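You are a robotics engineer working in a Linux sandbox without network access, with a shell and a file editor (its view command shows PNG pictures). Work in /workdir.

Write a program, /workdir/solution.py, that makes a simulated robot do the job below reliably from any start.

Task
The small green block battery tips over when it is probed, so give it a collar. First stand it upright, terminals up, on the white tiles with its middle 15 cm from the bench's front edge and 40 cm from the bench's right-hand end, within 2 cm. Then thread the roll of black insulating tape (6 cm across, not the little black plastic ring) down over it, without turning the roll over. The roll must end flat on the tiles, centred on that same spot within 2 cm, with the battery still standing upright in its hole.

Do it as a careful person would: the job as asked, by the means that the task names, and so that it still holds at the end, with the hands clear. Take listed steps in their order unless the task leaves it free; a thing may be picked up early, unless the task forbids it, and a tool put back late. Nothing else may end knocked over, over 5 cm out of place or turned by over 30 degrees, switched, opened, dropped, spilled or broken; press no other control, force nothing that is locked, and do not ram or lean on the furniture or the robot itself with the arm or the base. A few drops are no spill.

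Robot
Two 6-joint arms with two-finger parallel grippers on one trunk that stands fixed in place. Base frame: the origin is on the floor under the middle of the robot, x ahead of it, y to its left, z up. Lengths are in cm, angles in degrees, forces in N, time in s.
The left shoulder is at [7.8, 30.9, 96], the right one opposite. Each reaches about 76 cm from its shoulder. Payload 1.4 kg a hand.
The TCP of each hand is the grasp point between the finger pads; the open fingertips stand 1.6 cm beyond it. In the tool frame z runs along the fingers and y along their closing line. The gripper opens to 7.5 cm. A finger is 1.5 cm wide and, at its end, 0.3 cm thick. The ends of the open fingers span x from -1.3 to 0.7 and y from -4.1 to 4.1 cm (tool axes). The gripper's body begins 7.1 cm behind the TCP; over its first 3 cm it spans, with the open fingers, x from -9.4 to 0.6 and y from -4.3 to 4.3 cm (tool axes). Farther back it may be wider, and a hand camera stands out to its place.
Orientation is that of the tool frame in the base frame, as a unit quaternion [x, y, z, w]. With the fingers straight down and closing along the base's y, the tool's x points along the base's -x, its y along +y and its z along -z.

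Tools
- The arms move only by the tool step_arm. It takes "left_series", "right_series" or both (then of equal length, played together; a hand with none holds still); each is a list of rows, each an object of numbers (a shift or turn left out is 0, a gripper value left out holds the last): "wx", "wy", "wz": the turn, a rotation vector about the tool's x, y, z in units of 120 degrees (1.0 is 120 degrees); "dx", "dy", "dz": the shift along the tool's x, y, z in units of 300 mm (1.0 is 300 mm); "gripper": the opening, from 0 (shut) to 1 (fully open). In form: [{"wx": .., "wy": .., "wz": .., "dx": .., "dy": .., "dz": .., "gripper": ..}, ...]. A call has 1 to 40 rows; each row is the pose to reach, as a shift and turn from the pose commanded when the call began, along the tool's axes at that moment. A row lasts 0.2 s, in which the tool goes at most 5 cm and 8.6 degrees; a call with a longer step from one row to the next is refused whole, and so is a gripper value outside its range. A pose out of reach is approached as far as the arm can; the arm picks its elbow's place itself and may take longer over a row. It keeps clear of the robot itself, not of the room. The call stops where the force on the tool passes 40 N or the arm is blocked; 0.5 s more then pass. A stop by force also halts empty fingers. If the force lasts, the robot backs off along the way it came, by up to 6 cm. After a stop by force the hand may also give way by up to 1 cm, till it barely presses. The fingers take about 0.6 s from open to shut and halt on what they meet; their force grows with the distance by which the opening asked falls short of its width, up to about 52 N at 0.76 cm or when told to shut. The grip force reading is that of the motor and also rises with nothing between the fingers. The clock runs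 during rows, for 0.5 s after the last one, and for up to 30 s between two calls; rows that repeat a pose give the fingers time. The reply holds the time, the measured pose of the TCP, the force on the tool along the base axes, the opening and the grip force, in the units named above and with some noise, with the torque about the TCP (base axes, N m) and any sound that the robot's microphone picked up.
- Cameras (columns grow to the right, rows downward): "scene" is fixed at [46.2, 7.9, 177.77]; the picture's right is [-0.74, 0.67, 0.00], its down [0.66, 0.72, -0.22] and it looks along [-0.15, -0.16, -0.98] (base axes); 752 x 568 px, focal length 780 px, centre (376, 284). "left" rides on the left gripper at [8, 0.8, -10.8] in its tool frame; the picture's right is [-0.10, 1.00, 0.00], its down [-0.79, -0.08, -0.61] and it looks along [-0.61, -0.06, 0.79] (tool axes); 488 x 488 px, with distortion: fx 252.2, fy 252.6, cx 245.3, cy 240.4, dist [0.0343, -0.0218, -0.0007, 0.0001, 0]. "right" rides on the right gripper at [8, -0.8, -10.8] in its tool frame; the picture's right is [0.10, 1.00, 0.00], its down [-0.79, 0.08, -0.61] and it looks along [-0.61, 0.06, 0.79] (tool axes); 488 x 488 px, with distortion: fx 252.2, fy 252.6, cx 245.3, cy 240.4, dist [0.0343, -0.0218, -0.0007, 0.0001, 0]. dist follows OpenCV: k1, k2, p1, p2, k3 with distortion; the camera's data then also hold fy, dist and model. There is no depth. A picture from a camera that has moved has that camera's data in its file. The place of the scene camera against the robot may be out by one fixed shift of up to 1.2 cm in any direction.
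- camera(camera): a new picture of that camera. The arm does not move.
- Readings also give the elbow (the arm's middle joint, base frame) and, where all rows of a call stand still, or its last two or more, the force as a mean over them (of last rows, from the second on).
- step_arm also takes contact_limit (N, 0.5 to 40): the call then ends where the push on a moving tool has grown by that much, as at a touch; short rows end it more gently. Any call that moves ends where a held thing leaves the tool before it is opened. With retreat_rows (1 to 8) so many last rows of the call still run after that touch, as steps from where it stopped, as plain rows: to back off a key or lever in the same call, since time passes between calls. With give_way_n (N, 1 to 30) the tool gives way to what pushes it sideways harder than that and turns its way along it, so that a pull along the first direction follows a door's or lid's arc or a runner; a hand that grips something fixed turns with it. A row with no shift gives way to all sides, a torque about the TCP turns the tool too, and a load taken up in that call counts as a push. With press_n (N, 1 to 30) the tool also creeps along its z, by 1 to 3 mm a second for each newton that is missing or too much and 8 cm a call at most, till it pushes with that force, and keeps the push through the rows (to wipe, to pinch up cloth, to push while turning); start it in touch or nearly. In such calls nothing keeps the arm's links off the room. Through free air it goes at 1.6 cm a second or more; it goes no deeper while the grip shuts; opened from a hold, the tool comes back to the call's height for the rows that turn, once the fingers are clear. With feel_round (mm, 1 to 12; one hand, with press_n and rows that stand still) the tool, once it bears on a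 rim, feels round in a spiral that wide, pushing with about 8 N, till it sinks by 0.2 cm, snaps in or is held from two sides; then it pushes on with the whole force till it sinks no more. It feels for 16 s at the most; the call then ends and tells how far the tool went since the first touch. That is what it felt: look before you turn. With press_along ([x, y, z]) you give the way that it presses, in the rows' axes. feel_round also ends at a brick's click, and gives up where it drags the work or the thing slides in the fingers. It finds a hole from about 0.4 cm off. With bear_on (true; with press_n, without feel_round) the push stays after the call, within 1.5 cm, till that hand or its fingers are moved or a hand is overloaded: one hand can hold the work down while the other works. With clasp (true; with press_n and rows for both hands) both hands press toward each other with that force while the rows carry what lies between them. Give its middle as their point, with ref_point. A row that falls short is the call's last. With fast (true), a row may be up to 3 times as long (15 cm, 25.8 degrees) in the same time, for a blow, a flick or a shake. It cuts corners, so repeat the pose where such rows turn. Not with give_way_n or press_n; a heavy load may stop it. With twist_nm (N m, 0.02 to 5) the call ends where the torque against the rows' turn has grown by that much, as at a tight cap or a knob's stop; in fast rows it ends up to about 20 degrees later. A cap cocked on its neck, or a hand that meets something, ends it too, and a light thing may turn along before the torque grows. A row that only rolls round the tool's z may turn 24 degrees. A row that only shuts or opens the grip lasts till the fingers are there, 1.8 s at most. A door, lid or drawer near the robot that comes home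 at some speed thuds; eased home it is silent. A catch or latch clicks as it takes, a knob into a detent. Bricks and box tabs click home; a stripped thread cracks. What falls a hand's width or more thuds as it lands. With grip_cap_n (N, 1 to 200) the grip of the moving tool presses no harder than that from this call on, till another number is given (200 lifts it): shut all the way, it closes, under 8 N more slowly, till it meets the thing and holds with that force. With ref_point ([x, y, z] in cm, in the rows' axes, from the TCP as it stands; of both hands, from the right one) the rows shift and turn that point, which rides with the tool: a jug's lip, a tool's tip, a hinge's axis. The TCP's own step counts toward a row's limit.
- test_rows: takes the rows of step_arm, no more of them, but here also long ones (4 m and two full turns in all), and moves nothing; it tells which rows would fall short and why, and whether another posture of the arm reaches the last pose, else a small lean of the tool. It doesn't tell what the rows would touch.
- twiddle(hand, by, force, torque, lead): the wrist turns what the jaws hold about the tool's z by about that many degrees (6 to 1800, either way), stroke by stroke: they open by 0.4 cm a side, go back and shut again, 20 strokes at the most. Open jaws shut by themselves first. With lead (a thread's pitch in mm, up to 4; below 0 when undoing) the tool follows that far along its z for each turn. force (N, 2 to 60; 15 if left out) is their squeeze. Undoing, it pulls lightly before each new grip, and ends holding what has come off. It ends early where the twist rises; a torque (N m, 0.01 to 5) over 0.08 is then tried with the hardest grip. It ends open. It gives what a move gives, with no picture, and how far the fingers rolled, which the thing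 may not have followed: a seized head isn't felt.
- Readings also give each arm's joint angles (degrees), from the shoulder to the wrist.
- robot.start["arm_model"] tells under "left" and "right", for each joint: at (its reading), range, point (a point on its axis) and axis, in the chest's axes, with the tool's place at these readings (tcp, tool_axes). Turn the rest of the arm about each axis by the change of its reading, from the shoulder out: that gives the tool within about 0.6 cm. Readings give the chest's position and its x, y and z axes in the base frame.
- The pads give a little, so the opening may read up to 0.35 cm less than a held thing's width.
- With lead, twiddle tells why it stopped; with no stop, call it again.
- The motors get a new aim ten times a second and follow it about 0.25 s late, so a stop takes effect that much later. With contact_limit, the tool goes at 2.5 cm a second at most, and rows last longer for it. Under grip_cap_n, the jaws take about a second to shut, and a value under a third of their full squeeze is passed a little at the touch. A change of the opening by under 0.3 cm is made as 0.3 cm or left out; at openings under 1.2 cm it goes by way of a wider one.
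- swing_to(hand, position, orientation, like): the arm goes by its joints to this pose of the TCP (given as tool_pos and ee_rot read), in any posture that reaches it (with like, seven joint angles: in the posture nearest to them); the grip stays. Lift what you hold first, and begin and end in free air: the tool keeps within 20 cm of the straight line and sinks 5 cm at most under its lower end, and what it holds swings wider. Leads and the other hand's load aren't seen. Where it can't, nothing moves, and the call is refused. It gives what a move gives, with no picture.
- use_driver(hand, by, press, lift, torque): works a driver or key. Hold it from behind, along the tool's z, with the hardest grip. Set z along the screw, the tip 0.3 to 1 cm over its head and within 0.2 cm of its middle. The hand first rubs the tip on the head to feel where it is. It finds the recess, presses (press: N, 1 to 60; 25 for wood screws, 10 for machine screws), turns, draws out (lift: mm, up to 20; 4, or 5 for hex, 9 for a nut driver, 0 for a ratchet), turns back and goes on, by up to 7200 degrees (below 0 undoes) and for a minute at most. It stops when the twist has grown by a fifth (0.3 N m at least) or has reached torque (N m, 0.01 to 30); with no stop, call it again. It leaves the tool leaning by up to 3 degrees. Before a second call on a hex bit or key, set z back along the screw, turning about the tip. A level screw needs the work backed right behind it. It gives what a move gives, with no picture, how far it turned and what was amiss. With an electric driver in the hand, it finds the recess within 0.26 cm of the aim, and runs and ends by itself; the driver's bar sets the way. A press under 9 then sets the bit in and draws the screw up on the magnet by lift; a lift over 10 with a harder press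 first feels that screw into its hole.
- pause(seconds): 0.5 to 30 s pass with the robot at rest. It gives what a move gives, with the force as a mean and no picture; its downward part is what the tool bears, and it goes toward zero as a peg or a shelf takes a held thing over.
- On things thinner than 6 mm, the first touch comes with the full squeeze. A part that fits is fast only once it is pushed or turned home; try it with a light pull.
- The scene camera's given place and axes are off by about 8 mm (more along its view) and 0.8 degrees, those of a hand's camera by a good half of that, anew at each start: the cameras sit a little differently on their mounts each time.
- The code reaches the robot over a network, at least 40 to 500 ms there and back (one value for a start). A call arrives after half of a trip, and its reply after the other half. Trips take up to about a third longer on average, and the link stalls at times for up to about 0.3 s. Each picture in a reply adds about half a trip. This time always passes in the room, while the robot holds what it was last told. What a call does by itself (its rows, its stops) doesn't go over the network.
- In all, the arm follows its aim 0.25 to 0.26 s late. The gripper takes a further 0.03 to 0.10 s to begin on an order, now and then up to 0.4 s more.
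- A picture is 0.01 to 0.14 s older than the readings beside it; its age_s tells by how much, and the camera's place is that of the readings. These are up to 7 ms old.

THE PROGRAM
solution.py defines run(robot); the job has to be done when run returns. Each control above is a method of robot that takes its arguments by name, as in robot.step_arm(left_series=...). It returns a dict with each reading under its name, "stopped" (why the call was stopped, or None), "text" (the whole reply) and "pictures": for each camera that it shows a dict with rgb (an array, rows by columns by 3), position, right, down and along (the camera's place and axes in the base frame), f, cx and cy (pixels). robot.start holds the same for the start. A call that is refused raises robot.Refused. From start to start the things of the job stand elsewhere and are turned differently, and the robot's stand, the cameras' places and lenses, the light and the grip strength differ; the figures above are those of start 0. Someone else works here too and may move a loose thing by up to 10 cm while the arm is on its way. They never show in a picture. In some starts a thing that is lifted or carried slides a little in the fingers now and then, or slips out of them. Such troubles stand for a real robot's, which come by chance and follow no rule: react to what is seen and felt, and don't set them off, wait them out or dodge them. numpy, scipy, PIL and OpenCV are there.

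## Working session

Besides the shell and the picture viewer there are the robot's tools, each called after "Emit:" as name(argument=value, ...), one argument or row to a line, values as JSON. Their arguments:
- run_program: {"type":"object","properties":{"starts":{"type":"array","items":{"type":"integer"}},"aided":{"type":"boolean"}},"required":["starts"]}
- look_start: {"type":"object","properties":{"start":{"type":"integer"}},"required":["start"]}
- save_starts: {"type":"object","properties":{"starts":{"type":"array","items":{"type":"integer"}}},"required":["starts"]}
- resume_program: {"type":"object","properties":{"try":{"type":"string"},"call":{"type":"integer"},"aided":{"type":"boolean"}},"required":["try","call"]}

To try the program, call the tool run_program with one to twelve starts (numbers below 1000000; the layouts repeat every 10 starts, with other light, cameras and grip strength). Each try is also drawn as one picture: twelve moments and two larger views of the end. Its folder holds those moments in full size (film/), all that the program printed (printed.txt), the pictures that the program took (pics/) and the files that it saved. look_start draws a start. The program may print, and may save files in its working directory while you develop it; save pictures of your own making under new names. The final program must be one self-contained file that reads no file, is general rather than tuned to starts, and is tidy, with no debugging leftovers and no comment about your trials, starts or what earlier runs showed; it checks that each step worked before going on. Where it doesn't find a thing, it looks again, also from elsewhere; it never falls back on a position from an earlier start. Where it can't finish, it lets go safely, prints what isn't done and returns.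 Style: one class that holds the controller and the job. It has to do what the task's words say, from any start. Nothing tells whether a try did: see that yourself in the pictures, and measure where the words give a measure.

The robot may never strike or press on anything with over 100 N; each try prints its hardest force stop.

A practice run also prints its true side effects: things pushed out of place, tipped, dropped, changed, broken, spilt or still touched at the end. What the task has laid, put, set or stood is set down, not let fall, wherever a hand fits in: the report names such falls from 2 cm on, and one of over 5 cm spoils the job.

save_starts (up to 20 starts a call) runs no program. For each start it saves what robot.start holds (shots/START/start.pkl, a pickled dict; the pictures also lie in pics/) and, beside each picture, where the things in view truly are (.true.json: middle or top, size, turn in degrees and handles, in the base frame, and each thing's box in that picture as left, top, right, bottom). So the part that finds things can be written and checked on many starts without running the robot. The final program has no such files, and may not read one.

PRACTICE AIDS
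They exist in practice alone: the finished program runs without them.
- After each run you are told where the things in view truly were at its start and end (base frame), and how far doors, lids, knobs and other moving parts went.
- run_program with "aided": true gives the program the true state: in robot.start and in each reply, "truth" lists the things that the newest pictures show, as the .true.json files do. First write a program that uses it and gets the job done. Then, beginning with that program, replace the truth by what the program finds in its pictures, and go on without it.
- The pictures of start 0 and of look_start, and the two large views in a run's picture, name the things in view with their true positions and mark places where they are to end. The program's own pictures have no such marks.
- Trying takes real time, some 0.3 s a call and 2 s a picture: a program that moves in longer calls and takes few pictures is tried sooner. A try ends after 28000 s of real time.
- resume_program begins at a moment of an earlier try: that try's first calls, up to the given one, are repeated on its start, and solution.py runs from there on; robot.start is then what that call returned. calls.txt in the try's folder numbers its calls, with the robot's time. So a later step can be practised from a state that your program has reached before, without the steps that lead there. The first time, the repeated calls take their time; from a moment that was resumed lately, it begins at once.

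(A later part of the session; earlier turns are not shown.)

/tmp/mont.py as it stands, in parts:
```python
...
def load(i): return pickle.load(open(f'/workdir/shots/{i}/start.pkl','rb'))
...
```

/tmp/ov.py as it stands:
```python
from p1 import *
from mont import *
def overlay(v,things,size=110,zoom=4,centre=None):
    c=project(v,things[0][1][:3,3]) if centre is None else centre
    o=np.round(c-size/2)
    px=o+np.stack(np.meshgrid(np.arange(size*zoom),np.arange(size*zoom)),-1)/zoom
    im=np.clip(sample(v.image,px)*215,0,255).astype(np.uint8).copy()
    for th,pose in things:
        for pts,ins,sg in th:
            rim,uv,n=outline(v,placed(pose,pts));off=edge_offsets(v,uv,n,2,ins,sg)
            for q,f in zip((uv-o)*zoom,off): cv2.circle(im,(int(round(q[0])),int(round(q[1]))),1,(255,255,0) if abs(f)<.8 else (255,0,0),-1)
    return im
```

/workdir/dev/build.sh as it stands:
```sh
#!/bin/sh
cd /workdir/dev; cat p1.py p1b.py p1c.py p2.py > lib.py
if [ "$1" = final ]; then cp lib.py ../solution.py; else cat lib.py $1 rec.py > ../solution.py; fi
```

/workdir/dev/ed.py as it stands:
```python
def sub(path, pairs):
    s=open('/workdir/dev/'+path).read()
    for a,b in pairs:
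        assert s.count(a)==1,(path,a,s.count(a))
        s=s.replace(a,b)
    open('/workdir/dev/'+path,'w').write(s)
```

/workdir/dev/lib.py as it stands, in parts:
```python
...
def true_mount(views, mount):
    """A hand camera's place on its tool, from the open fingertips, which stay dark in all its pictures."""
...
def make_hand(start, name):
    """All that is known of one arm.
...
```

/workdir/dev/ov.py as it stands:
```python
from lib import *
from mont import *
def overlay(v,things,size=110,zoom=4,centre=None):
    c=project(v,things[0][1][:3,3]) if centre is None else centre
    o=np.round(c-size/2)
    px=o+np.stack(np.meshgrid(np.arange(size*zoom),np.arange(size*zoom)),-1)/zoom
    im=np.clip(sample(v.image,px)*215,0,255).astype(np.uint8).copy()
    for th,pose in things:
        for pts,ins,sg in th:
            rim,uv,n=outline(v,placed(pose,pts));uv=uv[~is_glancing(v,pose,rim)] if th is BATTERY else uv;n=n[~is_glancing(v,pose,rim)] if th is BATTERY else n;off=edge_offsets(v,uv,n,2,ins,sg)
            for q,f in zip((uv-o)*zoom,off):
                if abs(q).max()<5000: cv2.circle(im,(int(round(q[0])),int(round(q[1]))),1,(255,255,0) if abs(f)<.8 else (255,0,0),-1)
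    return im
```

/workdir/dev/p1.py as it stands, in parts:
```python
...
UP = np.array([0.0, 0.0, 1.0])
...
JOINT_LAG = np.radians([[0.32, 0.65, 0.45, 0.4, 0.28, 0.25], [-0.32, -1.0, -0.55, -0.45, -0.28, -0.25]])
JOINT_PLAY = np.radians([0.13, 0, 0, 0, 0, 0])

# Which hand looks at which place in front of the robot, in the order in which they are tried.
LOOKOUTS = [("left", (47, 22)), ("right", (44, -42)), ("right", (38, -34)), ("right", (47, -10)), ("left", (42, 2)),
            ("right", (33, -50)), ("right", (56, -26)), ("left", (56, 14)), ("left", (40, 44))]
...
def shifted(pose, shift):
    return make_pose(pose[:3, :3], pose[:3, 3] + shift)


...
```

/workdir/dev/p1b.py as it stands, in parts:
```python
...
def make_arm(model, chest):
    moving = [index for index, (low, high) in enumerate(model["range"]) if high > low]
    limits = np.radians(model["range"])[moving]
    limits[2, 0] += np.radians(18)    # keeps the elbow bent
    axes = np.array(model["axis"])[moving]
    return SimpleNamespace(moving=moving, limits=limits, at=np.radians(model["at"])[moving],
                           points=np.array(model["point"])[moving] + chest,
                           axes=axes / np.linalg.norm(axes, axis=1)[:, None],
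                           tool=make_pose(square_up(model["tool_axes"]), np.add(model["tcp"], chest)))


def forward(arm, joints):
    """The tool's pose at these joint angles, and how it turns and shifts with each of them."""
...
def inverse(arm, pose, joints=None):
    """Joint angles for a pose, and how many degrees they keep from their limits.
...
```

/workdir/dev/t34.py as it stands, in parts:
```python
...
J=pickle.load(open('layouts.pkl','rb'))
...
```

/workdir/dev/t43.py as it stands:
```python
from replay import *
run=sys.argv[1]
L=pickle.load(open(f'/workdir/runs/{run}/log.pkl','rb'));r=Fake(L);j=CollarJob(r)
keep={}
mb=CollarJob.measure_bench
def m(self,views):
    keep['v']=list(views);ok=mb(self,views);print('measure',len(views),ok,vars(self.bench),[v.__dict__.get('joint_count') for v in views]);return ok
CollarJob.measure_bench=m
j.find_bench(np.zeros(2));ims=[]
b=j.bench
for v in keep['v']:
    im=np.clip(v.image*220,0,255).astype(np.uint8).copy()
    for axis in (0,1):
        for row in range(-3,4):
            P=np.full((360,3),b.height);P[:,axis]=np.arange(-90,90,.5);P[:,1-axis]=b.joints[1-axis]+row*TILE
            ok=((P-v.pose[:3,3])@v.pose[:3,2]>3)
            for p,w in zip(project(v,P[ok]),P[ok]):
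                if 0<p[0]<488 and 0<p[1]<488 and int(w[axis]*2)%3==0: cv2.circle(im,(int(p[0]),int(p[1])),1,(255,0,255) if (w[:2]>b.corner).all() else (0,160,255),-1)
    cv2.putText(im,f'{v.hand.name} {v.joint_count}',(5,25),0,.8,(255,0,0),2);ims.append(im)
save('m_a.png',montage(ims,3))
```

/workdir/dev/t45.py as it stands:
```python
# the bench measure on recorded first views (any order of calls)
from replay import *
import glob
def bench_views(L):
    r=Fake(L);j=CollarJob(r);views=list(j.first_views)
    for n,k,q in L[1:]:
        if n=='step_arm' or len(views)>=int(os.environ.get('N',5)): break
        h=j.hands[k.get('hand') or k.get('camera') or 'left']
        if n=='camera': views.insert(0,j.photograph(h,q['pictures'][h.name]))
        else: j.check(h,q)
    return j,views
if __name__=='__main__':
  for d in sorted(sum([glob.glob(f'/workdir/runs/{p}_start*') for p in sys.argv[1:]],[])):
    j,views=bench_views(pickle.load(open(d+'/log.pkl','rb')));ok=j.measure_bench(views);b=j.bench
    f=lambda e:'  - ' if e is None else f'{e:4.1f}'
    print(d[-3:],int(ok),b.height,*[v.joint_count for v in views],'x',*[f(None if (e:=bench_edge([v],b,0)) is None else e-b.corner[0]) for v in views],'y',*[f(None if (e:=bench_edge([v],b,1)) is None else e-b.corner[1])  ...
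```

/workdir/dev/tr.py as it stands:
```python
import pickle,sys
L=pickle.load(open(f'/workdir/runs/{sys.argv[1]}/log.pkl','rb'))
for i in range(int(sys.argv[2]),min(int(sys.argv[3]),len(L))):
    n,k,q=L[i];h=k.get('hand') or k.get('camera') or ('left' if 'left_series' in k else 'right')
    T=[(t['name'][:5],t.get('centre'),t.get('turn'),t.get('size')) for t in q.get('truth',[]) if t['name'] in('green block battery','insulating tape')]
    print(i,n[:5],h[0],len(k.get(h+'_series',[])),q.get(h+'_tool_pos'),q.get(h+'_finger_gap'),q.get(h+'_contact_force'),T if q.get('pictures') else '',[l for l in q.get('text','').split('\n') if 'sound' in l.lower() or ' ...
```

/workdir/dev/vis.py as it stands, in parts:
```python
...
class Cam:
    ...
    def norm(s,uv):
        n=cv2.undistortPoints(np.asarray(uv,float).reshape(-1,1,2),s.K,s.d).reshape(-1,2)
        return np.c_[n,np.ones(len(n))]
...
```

View /workdir/runs/015_start476/film.png

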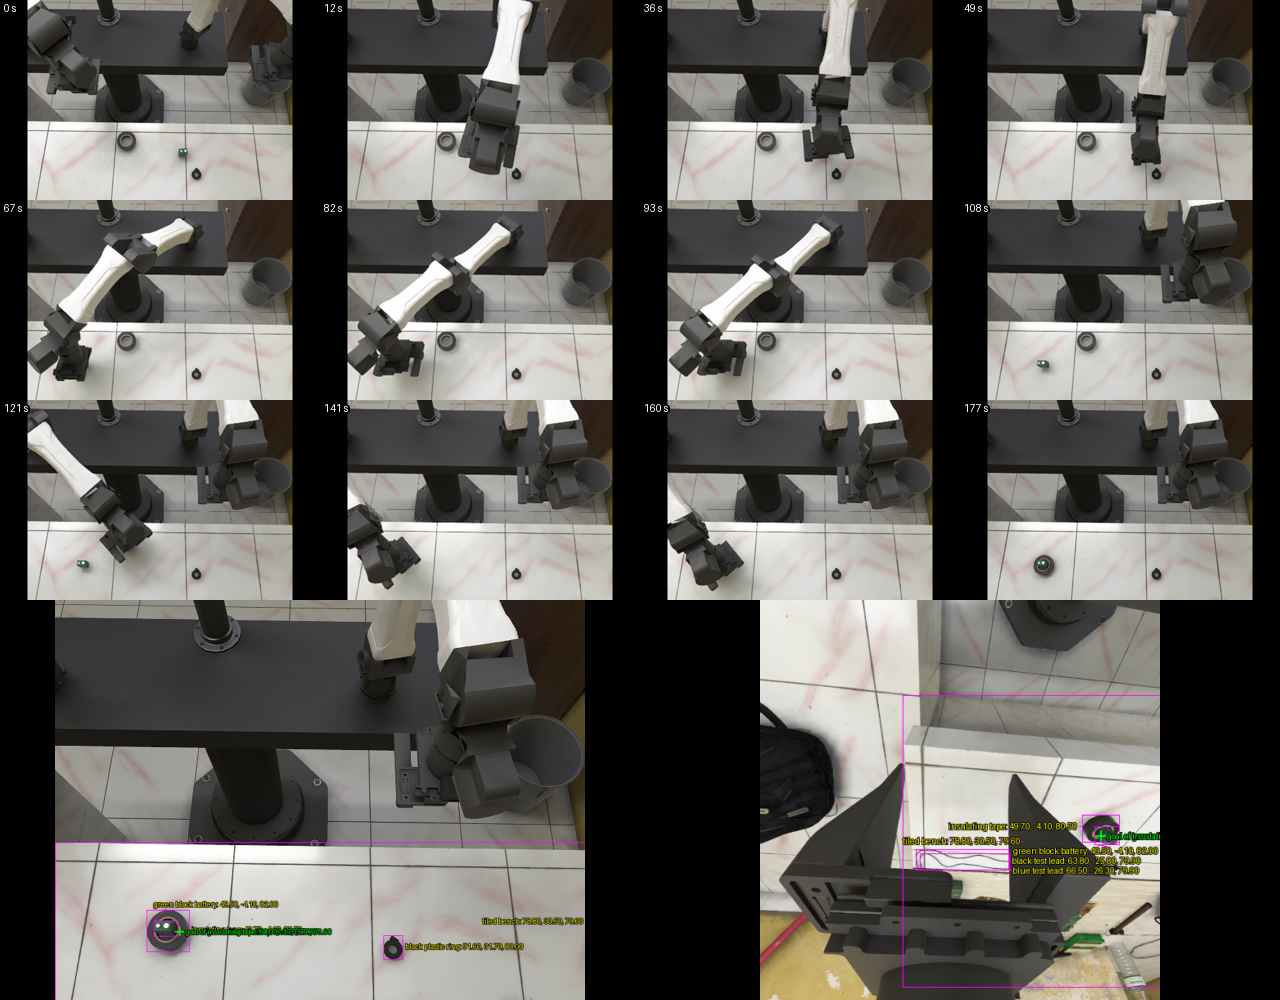

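```bash
cd /workdir/dev; cat > t50.py <<'E'
from replay import *
import glob
rows=[]
for d in sorted(glob.glob('/workdir/runs/01[2-9]_start*')+glob.glob('/workdir/runs/00[789]_start*')):
    L=pickle.load(open(d+'/log.pkl','rb'));lo=(999,)
    for i,(n,k,q) in enumerate(L):
        if n in('step_arm','swing_to') and 'refused' not in q:
            h=k.get('hand') or ('left' if 'left_series' in k else 'right')
            e=q[h+'_joint angles'][3];rows.append((e,np.linalg.norm(q[h+'_contact_force']),n=='swing_to'));lo=min(lo,(e,i,n[:2],h[0],q[h+'_tool_pos'][2]))
            if q['stopped']: print('STOP',d[-12:],i,e,q[h+'_tool_pos'],q['stopped'][:70])
    if lo[0]<42: print(d[-12:],lo)
R=np.array(rows)
for lo in range(20,130,8):
    v=R[(R[:,0]>=lo)&(R[:,0]<lo+8),1]
    if len(v): print(lo,len(v),np.percentile(v,[50,90,100]))
a=make_hand(L[0][2],'left').arm;print(np.degrees(a.limits))
for e in (6,12,18,24,30,36,42,50,60,90):
    P,S=forward(a,np.radians([40,60,e,60,100,40]));F=np.linalg.inv(S.T)[3:]*100
    print(e,np.linalg.svd(F)[1][0].round(1),np.linalg.norm(P[:3,3]-a.points[0]).round(1))
E
python t50.py
```

```text
s/007_start1 (33.5, 31, 'st', 'l', 91.44)
STOP s/007_start3 35 1.4 [50.94, 2.85, 99.3] stopped in row 2 (left hand): the arm was blocked; the commanded pose 
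STOP s/007_start3 44 1.2 [54.31, 1.43, 92.46] stopped in row 18 (left hand): the arm was blocked; the commanded pose
STOP s/007_start3 53 1.4 [55.18, 1.0, 94.12] stopped in row 18 (left hand): the arm was blocked; the commanded pose
STOP s/007_start3 62 1.2 [55.02, 1.03, 89.91] stopped in row 24 (left hand): the arm was blocked; the commanded pose
STOP s/007_start3 71 1.2 [55.16, 1.0, 89.94] stopped in row 25 (left hand): the arm was blocked; the commanded pose
STOP s/007_start3 78 1.4 [55.48, 0.7, 98.56] stopped in row 20 (left hand): the arm was blocked; the commanded pose
STOP s/007_start3 84 1.2 [54.61, 1.04, 92.0] stopped in row 23 (left hand): the arm was blocked; the commanded pose
STOP s/007_start3 90 1.2 [54.68, 0.91, 91.63] stopped in row 24 (left hand): the arm was blocked; the commanded pose
STOP s/007_start3 96 1.2 [54.7, 0.97, 91.67] stopped in row 26 (left hand): the arm was blocked; the commanded pose
STOP s/007_start3 101 1.6 [55.63, 0.64, 99.91] stopped in row 18 (left hand): the arm was blocked; the commanded pose
STOP s/007_start3 107 1.1 [54.83, 1.0, 91.96] stopped in row 26 (left hand): the arm was blocked; the commanded pose
STOP s/007_start3 113 1.0 [54.86, 1.03, 90.84] stopped in row 27 (left hand): the arm was blocked; the commanded pose
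STOP s/007_start3 119 1.1 [54.93, 1.03, 91.86] stopped in row 27 (left hand): the arm was blocked; the commanded pose
STOP s/007_start3 125 1.0 [54.8, 0.84, 91.15] stopped in row 28 (left hand): the arm was blocked; the commanded pose
STOP s/007_start3 130 1.6 [55.85, 0.61, 101.93] stopped in row 21 (left hand): the arm was blocked; the commanded pose
s/007_start3 (0.7, 26, 'st', 'l', 86.68)
s/007_start4 (19.6, 26, 'st', 'l', 85.26)
STOP s/007_start5 24 16.1 [48.69, -8.1, 81.37] stopped in row 12 (left hand): the force on the tool passed its limit 
s/007_start5 (16.1, 24, 'st', 'l', 81.37)
s/007_start6 (30.0, 33, 'sw', 'r', 91.43)
008_start100 (33.0, 32, 'st', 'l', 90.83)
008_start101 (37.9, 27, 'st', 'l', 91.46)
008_start104 (29.6, 75, 'st', 'r', 91.08)
008_start106 (30.9, 29, 'sw', 'r', 91.38)
008_start107 (38.4, 8, 'sw', 'l', 92.61)
008_start109 (34.8, 68, 'st', 'l', 90.61)
009_start210 (38.9, 26, 'st', 'l', 90.64)
009_start211 (37.3, 31, 'st', 'l', 91.69)
009_start213 (38.4, 29, 'st', 'l', 90.99)
009_start216 (31.7, 30, 'sw', 'r', 91.38)
009_start217 (39.2, 10, 'st', 'l', 92.23)
012_start217 (25.8, 17, 'sw', 'l', 104.1)
012_start420 (33.1, 73, 'st', 'r', 91.32)
012_start421 (35.0, 29, 'st', 'l', 91.26)
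012_start423 (37.6, 26, 'st', 'l', 91.3)
012_start424 (36.1, 77, 'st', 'r', 90.53)
012_start427 (39.2, 14, 'st', 'l', 91.95)
012_start430 (34.9, 81, 'st', 'r', 91.64)
013_start431 (37.4, 31, 'st', 'l', 91.37)
013_start433 (41.5, 31, 'st', 'l', 91.19)
013_start437 (41.5, 15, 'st', 'l', 91.47)
013_start447 (41.3, 15, 'st', 'l', 91.67)
014_start217 (38.9, 15, 'st', 'l', 92.31)
014_start460 (36.6, 32, 'st', 'l', 91.08)
014_start461 (36.6, 36, 'st', 'l', 91.53)
014_start463 (40.0, 38, 'st', 'l', 91.05)
014_start464 (37.7, 31, 'st', 'l', 90.93)
014_start466 (34.8, 39, 'st', 'r', 91.13)
014_start467 (38.9, 12, 'sw', 'l', 91.82)
014_start469 (38.6, 32, 'st', 'l', 91.2)
015_start464 (33.2, 76, 'st', 'r', 91.11)
015_start470 (37.1, 96, 'st', 'r', 91.73)
015_start471 (39.8, 33, 'st', 'l', 91.36)
015_start473 (38.8, 32, 'st', 'l', 91.26)
015_start474 (36.9, 69, 'st', 'r', 90.56)
STOP 015_start476 37 24.0 [47.18, -4.35, 84.66] stopped in row 11 (left hand): the force on the tool passed its limit 
STOP 015_start476 39 27.1 [46.7, -4.1, 82.32] stopped in row 8 (left hand): the force on the tool passed its limit a
STOP 015_start476 41 26.2 [46.42, -4.09, 83.01] stopped in row 8 (left hand): the force on the tool passed its limit a
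STOP 015_start476 43 25.4 [46.27, -3.97, 82.65] stopped in row 6 (left hand): the force on the tool passed its limit a
015_start476 (23.9, 38, 'st', 'l', 84.55)
015_start477 (39.3, 21, 'st', 'l', 92.14)
015_start485 (41.5, 34, 'st', 'l', 90.56)
20 14 [ 7.5  13.01 23.32]
28 32 [ 5.65  9.32 15.31]
36 116 [ 7.73 13.34 17.99]
44 310 [ 5.39 10.02 14.38]
52 585 [ 3.27  7.91 14.9 ]
60 737 [ 3.46  8.54 13.87]
68 330 [ 2.86  7.21 10.92]
76 284 [ 2.73  5.78 11.23]
84 288 [2.44 5.01 8.66]
92 255 [3.7  6.09 8.38]
100 188 [3.98 5.98 7.66]
108 130 [2.57 5.23 7.79]
116 134 [2.28 3.79 5.44]
124 13 [3.07 3.96 5.54]
[[-148.  173.]
 [ -88.  118.]
 [  20.  175.]
 [ -88.   88.]
 [   2.  178.]
 [-118.  118.]]
6 70.1 64.4
12 308.4 63.2
18 128.5 61.8
24 53.2 60.3
30 33.6 58.6
36 24.6 56.7
42 19.5 54.7
50 15.3 51.8
60 12.1 47.8
90 7.7 34.0
```

```bash
cd /workdir/dev; cat t34.py; cat t30.py | head -20; python - <<'E'
import sys;sys.argv=['x']
from t45 import *
for d in sorted(glob.glob('/workdir/runs/008_start*')):
    L=pickle.load(open(d+'/log.pkl','rb'));j,views=bench_views(L)
    print(d[-3:],[v.hand.name[0] for v in views],[true_mount([v for v in views if v.hand is h],h.stated_mount) is not None for h in j.hands.values()])
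E
```

```text
# kinematic rehearsal: t34.py mode count
from lib import *
import pickle,sys,copy,time
from collections import Counter
np.set_printoptions(precision=1,suppress=True,linewidth=200)
J=pickle.load(open('layouts.pkl','rb'))
def job(s):
    d=copy.deepcopy(J[s]);j=CollarJob.__new__(CollarJob)
    j.hands,j.bench,j.spot,j.cells,j.clutter=d['hands'],d['bench'],d['spot'],d['cells'],d['clutter']
    j.battery=SimpleNamespace(name='battery',parts=BATTERY,pose=d['b'],last=None,evidence=1);j.roll=SimpleNamespace(name='roll',parts=ROLL,pose=d['r'],last=None)
    j.story=[]
    def pick(hand,thing,grip):
        hand.pose=grip;hand.held=thing;hand.load=np.linalg.inv(grip)@thing.pose;thing.pose=None
        j.story.append(f"{hand.name[0]}{thing.name[0].upper()}{desc(grip)}")
    def put(hand,up,place,*a):
        p=j.best_placing(hand,up,place,*a);hand.pose=j.placing_pose(hand.held,hand.load,up,place,p.heading,p.slant)
        hand.held.pose=rested(hand.held,hand.pose@hand.load,j.bench.height);hand.held=None;j.story[-1]+='>'+desc(hand.pose)+str((place-j.spot)[:2])
    j.pick=pick;j.put=put;j.thread=lambda h:put(h,UP,j.battery.pose[:3,3],True)
    return j
def desc(p):
    h=bearing(p[:3,1]@yawed(90));z=p[:3,2]@yawed(h);return f"({h:.0f},{np.degrees(np.arctan2(z[0],-z[2])):.0f})"
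def rehearse(j,n=6):
    for k in range(n):
        if j.is_collared(): return 'ok',k
        try: j.next_step()
        except RuntimeError as e: return str(e)[:25],k
    return 'loop',n
if __name__=='__main__':
    mode,N=sys.argv[1],int(sys.argv[2]);rng=np.random.default_rng(int(sys.argv[3]) if len(sys.argv)>3 else 0);C=Counter()
    for n in range(N):
        s=n%10;j=job(s);posts=j.posts()
        while 1:
            a=rng.uniform(0,360);sh=yawed(a)[:,0]*rng.uniform(6,10)
            if mode=='roll':
                j.battery.pose=rested(j.battery,make_pose(yawed(rng.uniform(0,180)),j.spot),j.bench.height);t=j.roll;P=shifted(J[s]['r'],sh);r=3.6
            elif mode=='bat': t=j.battery;P=shifted(J[s]['b'],sh);r=2.1
            else:
                t=j.battery;u=rng.choice([0,1,1,rng.uniform()]);way=turn([np.pi/2,0,0]) if rng.uniform()<.6 else turn([0,np.pi/2,0])
                if mode=='flip': way=turn([np.pi,0,0])
                P=rested(t,make_pose(yawed(a)@way,J[s]['b'][:3,3]*(1-u)+u*j.spot+yawed(a)@way@UP*3),j.bench.height);r=3
            if room_at(P[:3,3],j.posts(j.other(t)))>r and P[0,3]>j.bench.corner[0]+r-.5: break
        t.pose=P;t0=time.time();res=rehearse(j);C[res]+=1
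        if res[0]!='ok' or len(sys.argv)>4: print(s,P[:3,3],(P[:3,3]-j.spot)[:2],'z->%.0f'%bearing(P[:3,2]),res,j.story,'%.0fs'%(time.time()-t0),flush=True)
    print(C)
# bootstrap each layout once and keep the state
from t21 import *
J=[]
for s in range(10):
    L=pickle.load(open(f'/workdir/runs/009_start{210+s}/log.pkl','rb'));r=Fake(L);j=CollarJob(r);j.find_bench()
    J.append(dict(hands=j.hands,bench=j.bench,spot=j.spot,cells=j.cells,clutter=j.clutter,b=j.battery.pose,r=j.roll.pose))
    print(s,j.spot,None if j.battery.pose is None else j.battery.pose[:3,3]-j.spot,None if j.roll.pose is None else j.roll.pose[:3,3]-j.spot)
pickle.dump(J,open('layouts.pkl','wb'))
ims=[]
for d in J:
    m=np.dstack([255-d['clutter']*255]*3).astype(np.uint8)
    for p,c,r in ((d['b'][:3,3],(0,200,0),6),(d['r'][:3,3],(0,0,255),12),(d['spot'],(255,0,0),12)):
        g=(p[:2]-d['bench'].corner-.5)*4;cv2.circle(m,(int(g[0]),int(g[1])),r,c,1)
    m=m[::-1,::-1].transpose(1,0,2).copy();m[:2]=128;m[:,:2]=128
    ims.append(cv2.resize(m,None,fx=1.5,fy=1.5,interpolation=0))
save('m_a.png',montage(ims,3))
100 ['r', 'r', 'l', 'l', 'r'] [False, True]
101 ['r', 'r', 'l', 'l', 'r'] [True, True]
102 ['r', 'r', 'l', 'l', 'r'] [True, True]
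103 ['r', 'r', 'l', 'l', 'r'] [True, True]
104 ['r', 'r', 'l', 'l', 'r'] [True, True]
105 ['r', 'r', 'l', 'l', 'r'] [True, True]
106 ['r', 'r', 'l', 'l', 'r'] [True, True]
107 ['r', 'r', 'l', 'l', 'r'] [True, True]
108 ['r', 'r', 'l', 'l', 'r'] [True, True]
109 ['r', 'r', 'l', 'l', 'r'] [True, True]
```

```bash
cd /workdir/dev; python - <<'E'
from ed import sub
sub('p1b.py',[("    limits[2, 0] += np.radians(18)    # keeps the elbow bent\n","    limits[2, 0] = LEAST_BEND\n")])
sub('p1.py',[("JOINT_PLAY = np.radians([0.13, 0, 0, 0, 0, 0])\n","JOINT_PLAY = np.radians([0.13, 0, 0, 0, 0, 0])\nLEAST_BEND = np.radians(34)    # of the elbow: a straighter arm reads its own friction as a large force\n")])
sub('t34.py',[("    j.story=[]\n","    j.story=[]\n    for h in j.hands.values(): h.arm.limits[2,0]=np.radians(float(os.environ.get('E',34)))\n"),("import pickle,sys","import os,pickle,sys"),
("return f\"({h:.0f},","return f\"(e{min(max(np.degrees(inverse(a,shifted(p,UP*8))[0][2]) for a in ARMS),99):.0f} {h:.0f},"),
("def rehearse(","ARMS=[h.arm for h in J[0]['hands'].values()]\ndef rehearse("),
("            if mode=='roll':","            if mode=='plain': t=j.battery;P=t.pose;break\n            if mode=='roll':")])
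E
./build.sh dbg.py; (E=20 python t34.py plain 10 0 v > o1.txt &  E=34 python t34.py plain 10 0 v > o2.txt; wait); cut -d'(' -f2- o1.txt; cut -d'(' -f2- o2.txt
```

```text
'ok', 2) ['lB(e83 -31,28)>(e41 -30,28)[0. 0.]', 'rR(e99 30,28)>(e33 30,28)[0. 0.]'] 29s
'ok', 2) ['lB(e99 11,28)>(e68 0,28)[0. 0.]', 'lR(e48 -30,28)>(e54 -30,28)[0. 0.]'] 16s
'ok', 2) ['rB(e67 93,20)>(e75 90,20)[0. 0.]', 'rR(e99 30,20)>(e86 30,20)[0. 0.]'] 19s
'ok', 2) ['lB(e99 -50,28)>(e37 -45,28)[0. 0.]', 'rR(e92 30,36)>(e61 30,36)[0. 0.]'] 19s
'ok', 2) ['lB(e97 -54,44)>(e45 -60,44)[0. 0.]', 'rR(e85 30,28)>(e65 30,28)[0. 0.]'] 19s
'ok', 2) ['lB(e86 6,36)>(e85 -15,36)[0. 0.]', 'rR(e78 30,28)>(e84 30,28)[0. 0.]'] 17s
'ok', 2) ['lB(e99 5,28)>(e62 -15,28)[0. 0.]', 'rR(e81 45,20)>(e58 45,20)[0. 0.]'] 12s
'ok', 2) ['lB(e20 15,28)>(e61 -15,28)[0. 0.]', 'rR(e71 30,28)>(e64 30,28)[0. 0.]'] 9s
'ok', 2) ['lB(e98 -7,20)>(e68 -15,20)[0. 0.]', 'rR(e99 30,20)>(e77 30,20)[0. 0.]'] 16s
'ok', 2) ['lB(e93 -53,20)>(e43 -45,20)[0. 0.]', 'lR(e88 -30,20)>(e48 -30,20)[0. 0.]'] 12s
{('ok', 2): 10})
'ok', 2) ['lB(e96 -31,36)>(e65 -30,36)[0. 0.]', 'rR(e99 30,36)>(e60 30,36)[0. 0.]'] 27s
'ok', 2) ['lB(e99 11,28)>(e51 -30,28)[0. 0.]', 'lR(e68 -30,36)>(e73 -30,36)[0. 0.]'] 18s
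'ok', 2) ['rB(e67 93,20)>(e75 90,20)[0. 0.]', 'rR(e99 30,20)>(e86 30,20)[0. 0.]'] 17s
'ok', 2) ['lB(e99 -50,36)>(e62 -45,36)[0. 0.]', 'rR(e92 30,36)>(e61 30,36)[0. 0.]'] 21s
'ok', 2) ['lB(e97 -54,44)>(e45 -60,44)[0. 0.]', 'rR(e85 30,28)>(e65 30,28)[0. 0.]'] 22s
'ok', 2) ['lB(e86 6,36)>(e62 -45,36)[0. 0.]', 'rR(e78 30,28)>(e84 30,28)[0. 0.]'] 16s
'ok', 2) ['lB(e99 5,28)>(e62 -15,28)[0. 0.]', 'lR(e99 -30,28)>(e55 -30,28)[0. 0.]'] 14s
'ok', 2) ['lB(e40 -75,36)>(e79 -45,36)[0. 0.]', 'rR(e71 30,28)>(e64 30,28)[0. 0.]'] 9s
'ok', 2) ['rB(e88 83,20)>(e70 75,20)[0. 0.]', 'rR(e99 30,20)>(e77 30,20)[0. 0.]'] 14s
'ok', 2) ['lB(e93 -53,20)>(e44 -30,20)[0. 0.]', 'lR(e99 -30,28)>(e68 -30,28)[0. 0.]'] 14s
{('ok', 2): 10})
```

```bash
cd /workdir/dev; (timeout 560 python t34.py roll 50 1 > o1.txt &  timeout 560 python t34.py bat 40 1 > o2.txt; wait); cat o1.txt o2.txt | cut -c1-250
```

```text
Counter({('ok', 1): 50})
Counter({('ok', 2): 39, ('ok', 1): 1})
```

```bash
cd /workdir/dev; cut -c1-170 ../runs/015_start477/trace.txt | head -12; python tr.py 015_start477 1 20 | cut -c1-200; grep -n "moved\|'4[0-9]:R" /dev/null; python t43.py 015_start477
```

```text
[13] find_bench [49.7   0.4  79.75] {'height': np.float64(79.75), 'joints': array([15. ,  9.8]), 'corner': array([ 34.7, -39.6])}
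[18] look l n2 d0.63/1.0 B [6.28 3.71 2.25] t0 y18 R [  4.87 -12.29   0.93] t0 y0
[18] pick left battery h2 l28 gap 7.49
[21] look l n2 d0.36/0.4 B [6.28 3.65 2.25] t0 y17 R [  4.87 -12.29   0.93] t0 y0
[23] settle miss [ 0.03 -0.03 -0.1 ] 0.3
[24] look l n2 d0.09/0.1 B [6.22 3.62 2.26] t0 y17 R [  4.87 -12.29   0.93] t0 y0
[25] settle miss [-0.08 -0.03  0.04] 0.1
[26] look l n3 d0.31/0.4 B [6.23 3.53 2.27] t0 y18 R [  4.87 -12.29   0.93] t0 y0
[28] settle miss [ 0.05 -0.09  0.11] 0.4
[31] look l n2 d0.19/0.1 B held [5.9  3.32 3.55] t0.7 in[ 0.15 -0.    1.19] R [  4.87 -12.29   0.93] t0 y0
[31] pick left battery h18 l28 gap 1.69
[32] carry miss [-0.08  0.06  1.2 ]
1 swing l 0 [43.9, 22.45, 100.06] 7.49 [-7.5, 0.9, -3.7]  []
2 pause r 0 [33.7, -20.36, 97.11] 7.49 [0.9, -0.1, 0.1]  []
3 camer l 0 None None None [('green', [56.0, 4.5, 82.0], None, [2.6, 1.8, 4.8]), ('insul', [54.6, -11.6, 80.5], None, [6.2, 6.2, 1.9])] []
4 swing r 0 [40.91, -41.12, 100.08] 7.49 [-8.4, 2.7, -3.1]  []
5 pause r 0 [40.91, -41.2, 100.1] 7.49 [-5.1, 0.8, -1.9]  []
6 camer r 0 None None None [('green', [56.0, 4.5, 82.0], None, [2.6, 1.8, 4.8]), ('insul', [54.6, -11.6, 80.5], None, [6.2, 6.2, 1.9])] []
7 swing r 0 [38.62, -34.18, 100.2] 7.49 [2.4, -0.2, 2.0]  []
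8 pause r 0 [38.57, -34.13, 100.09] 7.49 [1.4, -0.9, 0.9]  []
9 camer r 0 None None None [('green', [56.0, 4.5, 82.0], None, [2.6, 1.8, 4.8]), ('insul', [54.6, -11.6, 80.5], None, [6.2, 6.2, 1.9])] []
10 swing r 0 [44.09, -11.23, 100.23] 7.49 [-6.3, -2.0, -4.4]  []
11 pause r 0 [44.09, -11.24, 100.24] 7.49 [-5.0, -1.6, -2.6]  []
12 camer r 0 None None None [('green', [56.0, 4.5, 82.0], None, [2.6, 1.8, 4.8]), ('insul', [54.6, -11.6, 80.5], None, [6.2, 6.2, 1.9])] []
13 swing r 0 [28.48, -35.39, 99.7] 7.49 [5.4, 0.4, 2.3]  []
14 pause r 0 [28.4, -35.39, 99.68] 7.49 [3.1, -0.3, 1.2]  []
15 swing l 0 [55.0, 3.31, 91.59] 7.49 [0.9, -1.9, -0.6]  []
16 pause r 0 [28.39, -35.4, 99.68] 7.49 [3.3, 0.0, 1.2]  []
17 camer l 0 None None None [('green', [56.0, 4.5, 82.0], None, [2.6, 1.8, 4.8]), ('insul', [54.6, -11.6, 80.5], None, [6.2, 6.2, 1.9])] []
18 swing l 0 [55.68, 3.14, 91.62] 7.49 [-11.5, 8.2, -4.3]  []
19 pause r 0 [28.37, -35.4, 99.68] 7.49 [2.2, 0.0, 0.9]  []
measure 6 True {'height': np.float64(79.75), 'joints': array([15. ,  9.8]), 'corner': array([ 34.7, -39.6])} [5, 4, 3, 5, 6, 5]
```

View /workdir/dev/m_a.png

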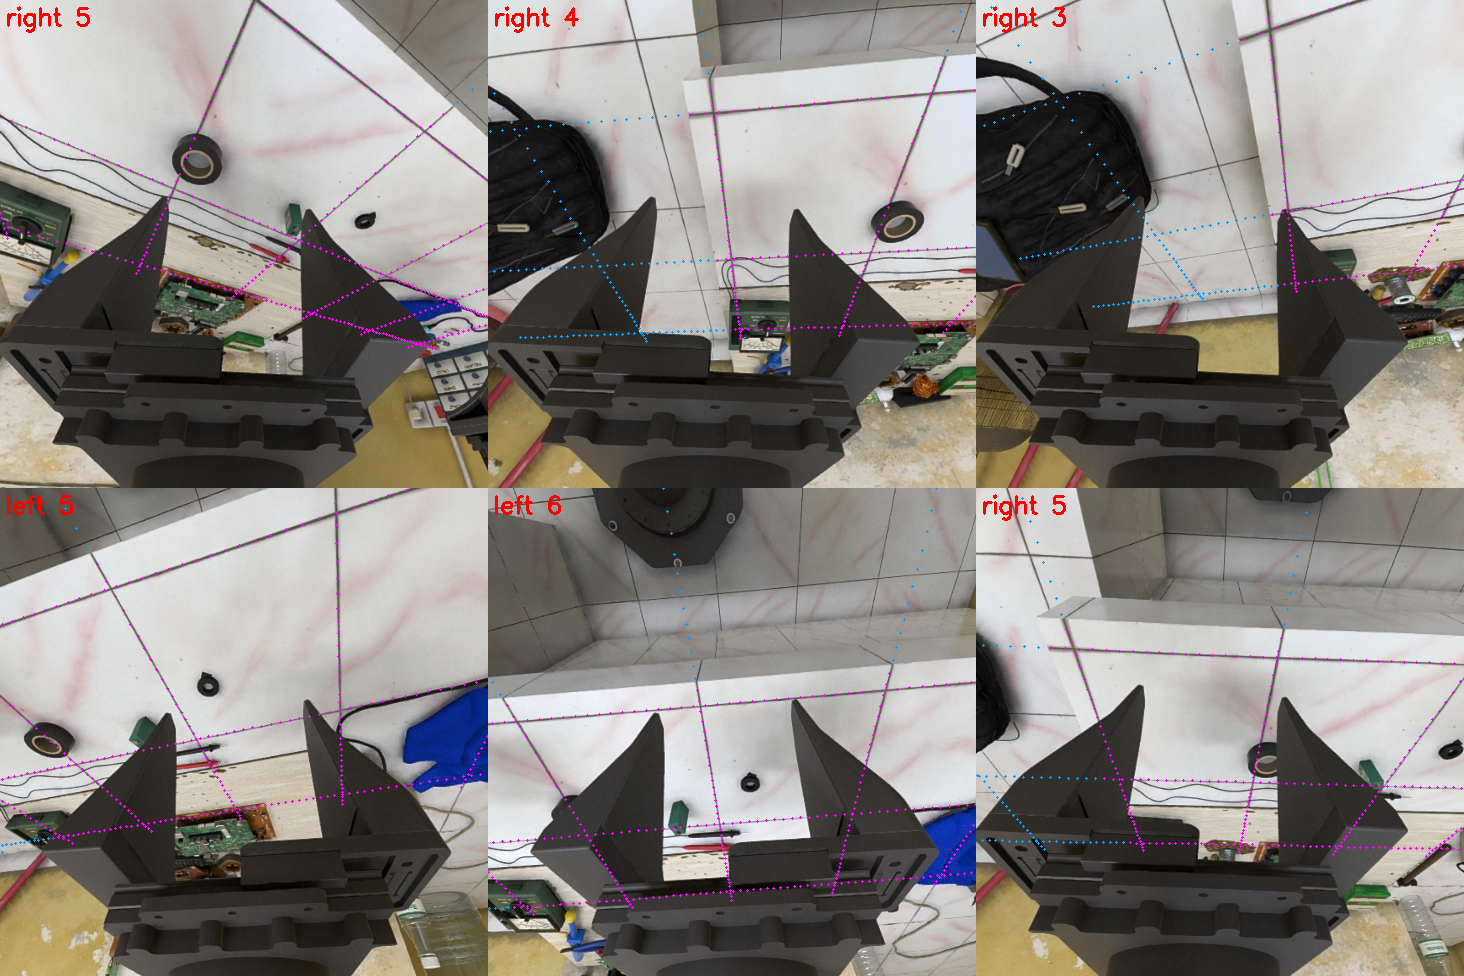

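```bash
cd /workdir/dev; grep find_bench ../runs/015_*/trace.txt | cut -c18-60; N=6 python t45.py 015
```

```text
464/trace.txt:[13] find_bench [54.8 -9.1 79
470/trace.txt:[13] find_bench [54.7  1.  79
471/trace.txt:[13] find_bench [49.6  -3.9  
472/trace.txt:[21] find_bench [45.   -8.9  
473/trace.txt:[13] find_bench [54.9  0.9 79
474/trace.txt:[13] find_bench [54.8 -9.  79
476/trace.txt:[13] find_bench [49.7 -4.3 79
477/trace.txt:[13] find_bench [49.7   0.4  
478/trace.txt:[13] find_bench [44.8  -4.3  
479/trace.txt:[13] find_bench [49.6  0.9 79
485/trace.txt:[13] find_bench [49.9  -9.1  
464 1 79.5 6 5 4 6 1 4 x  0.2  0.0  0.0 -0.9   -  -0.5 y   -   0.0  0.0   -    -    -  [3.6 3. ]
470 1 79.5 6 3 3 5 6 4 x  0.0 -0.8 -0.5  0.1   -  -0.1 y   -   0.0  0.0   -    -   0.0 [3.6 3. ]
471 1 79.75 6 4 4 5 6 4 x  0.1  0.0 -0.1  0.1   -  -0.5 y   -   0.0  0.0   -    -    -  [3.5 3. ]
472 0 79.25 6 5 3 5 6 3 x   -    -    -    -   0.0 -0.1 y   -   0.0   -    -    -    -  [3.5 3. ]
473 1 79.5 6 3 3 5 5 6 x -0.1 -0.9 -0.3  0.1   -  -0.1 y   -   0.0  0.0   -    -   0.0 [3.5 3. ]
474 1 79.5 6 5 4 6 5 3 x  0.2  0.0  0.0 -1.0   -    -  y   -   0.0  0.0   -    -    -  [3.6 3. ]
476 1 79.5 6 3 4 5 5 4 x  0.2  0.1   -    -    -  -0.2 y   -   0.0  0.0   -    -    -  [3.6 3. ]
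477 1 79.75 5 4 3 5 6 5 x  0.1 -0.2   -    -   0.0 -0.1 y   -   0.0   -    -    -   0.0 [3.5 3. ]
478 1 79.75 5 4 3 5 5 6 x   -    -    -    -  -0.1 -0.3 y   -   0.0  0.0   -    -    -  [3.4 3. ]
479 1 79.5 5 3 3 5 5 4 x  0.3  0.0   -   0.4 -1.2 -0.2 y   -   0.0  0.0   -    -    -  [3.7 3. ]
485 1 79.25 6 5 4 6 6 4 x  0.1  0.0   -    -  -0.1 -0.3 y   -   0.0  0.0   -    -    -  [3.5 3. ]
```

```bash
cd /workdir/dev; python - <<'E'
from ed import sub
sub('p1.py',[('("right", (44, -42)), ("right", (38, -34))','("right", (40, -41)), ("right", (38, -32))')])
E
./build.sh dbg.py
cat > chk.py <<'E'
# chk.py PREFIX... : one line a try, from the last truth in the log (aided runs)
import sys,glob,pickle,numpy as np
G={0:(55.05,1),1:(50.05,-4),2:(45.05,-9),3:(55.05,1),4:(55.05,-9),5:(50.05,-9),6:(50.05,-4),7:(50.05,1),8:(45.05,-4),9:(50.05,1)}
for d in sorted(sum([glob.glob(f'/workdir/runs/{p}_start*') for p in sys.argv[1:]],[])):
    L=pickle.load(open(d+'/log.pkl','rb'));g=np.array(G[int(d.split('start')[1])%10]);last={}
    for n,k,q in L:
        for t in q.get('truth',[]): last[t['name']]=t
    e=min(q[f"{k.get('hand') or ('left' if 'left_series' in k else 'right')}_joint angles"][3] for n,k,q in L if n in('step_arm','swing_to') and 'refused' not in q)
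    print(d[-3:],len(L),*[f"{np.linalg.norm(np.array(last[n]['centre'][:2])-g):.1f}/{last[n]['centre'][2]}/t{last[n].get('tilt')}" for n in ('green block battery','insulating tape')],'elbow',e,'refused',sum('refused' in q for n,k,q in L),'bench',[t[:4] for t in open(d+'/trace.txt') if 'find_bench' in t])
E
```

```text
(no output)
```

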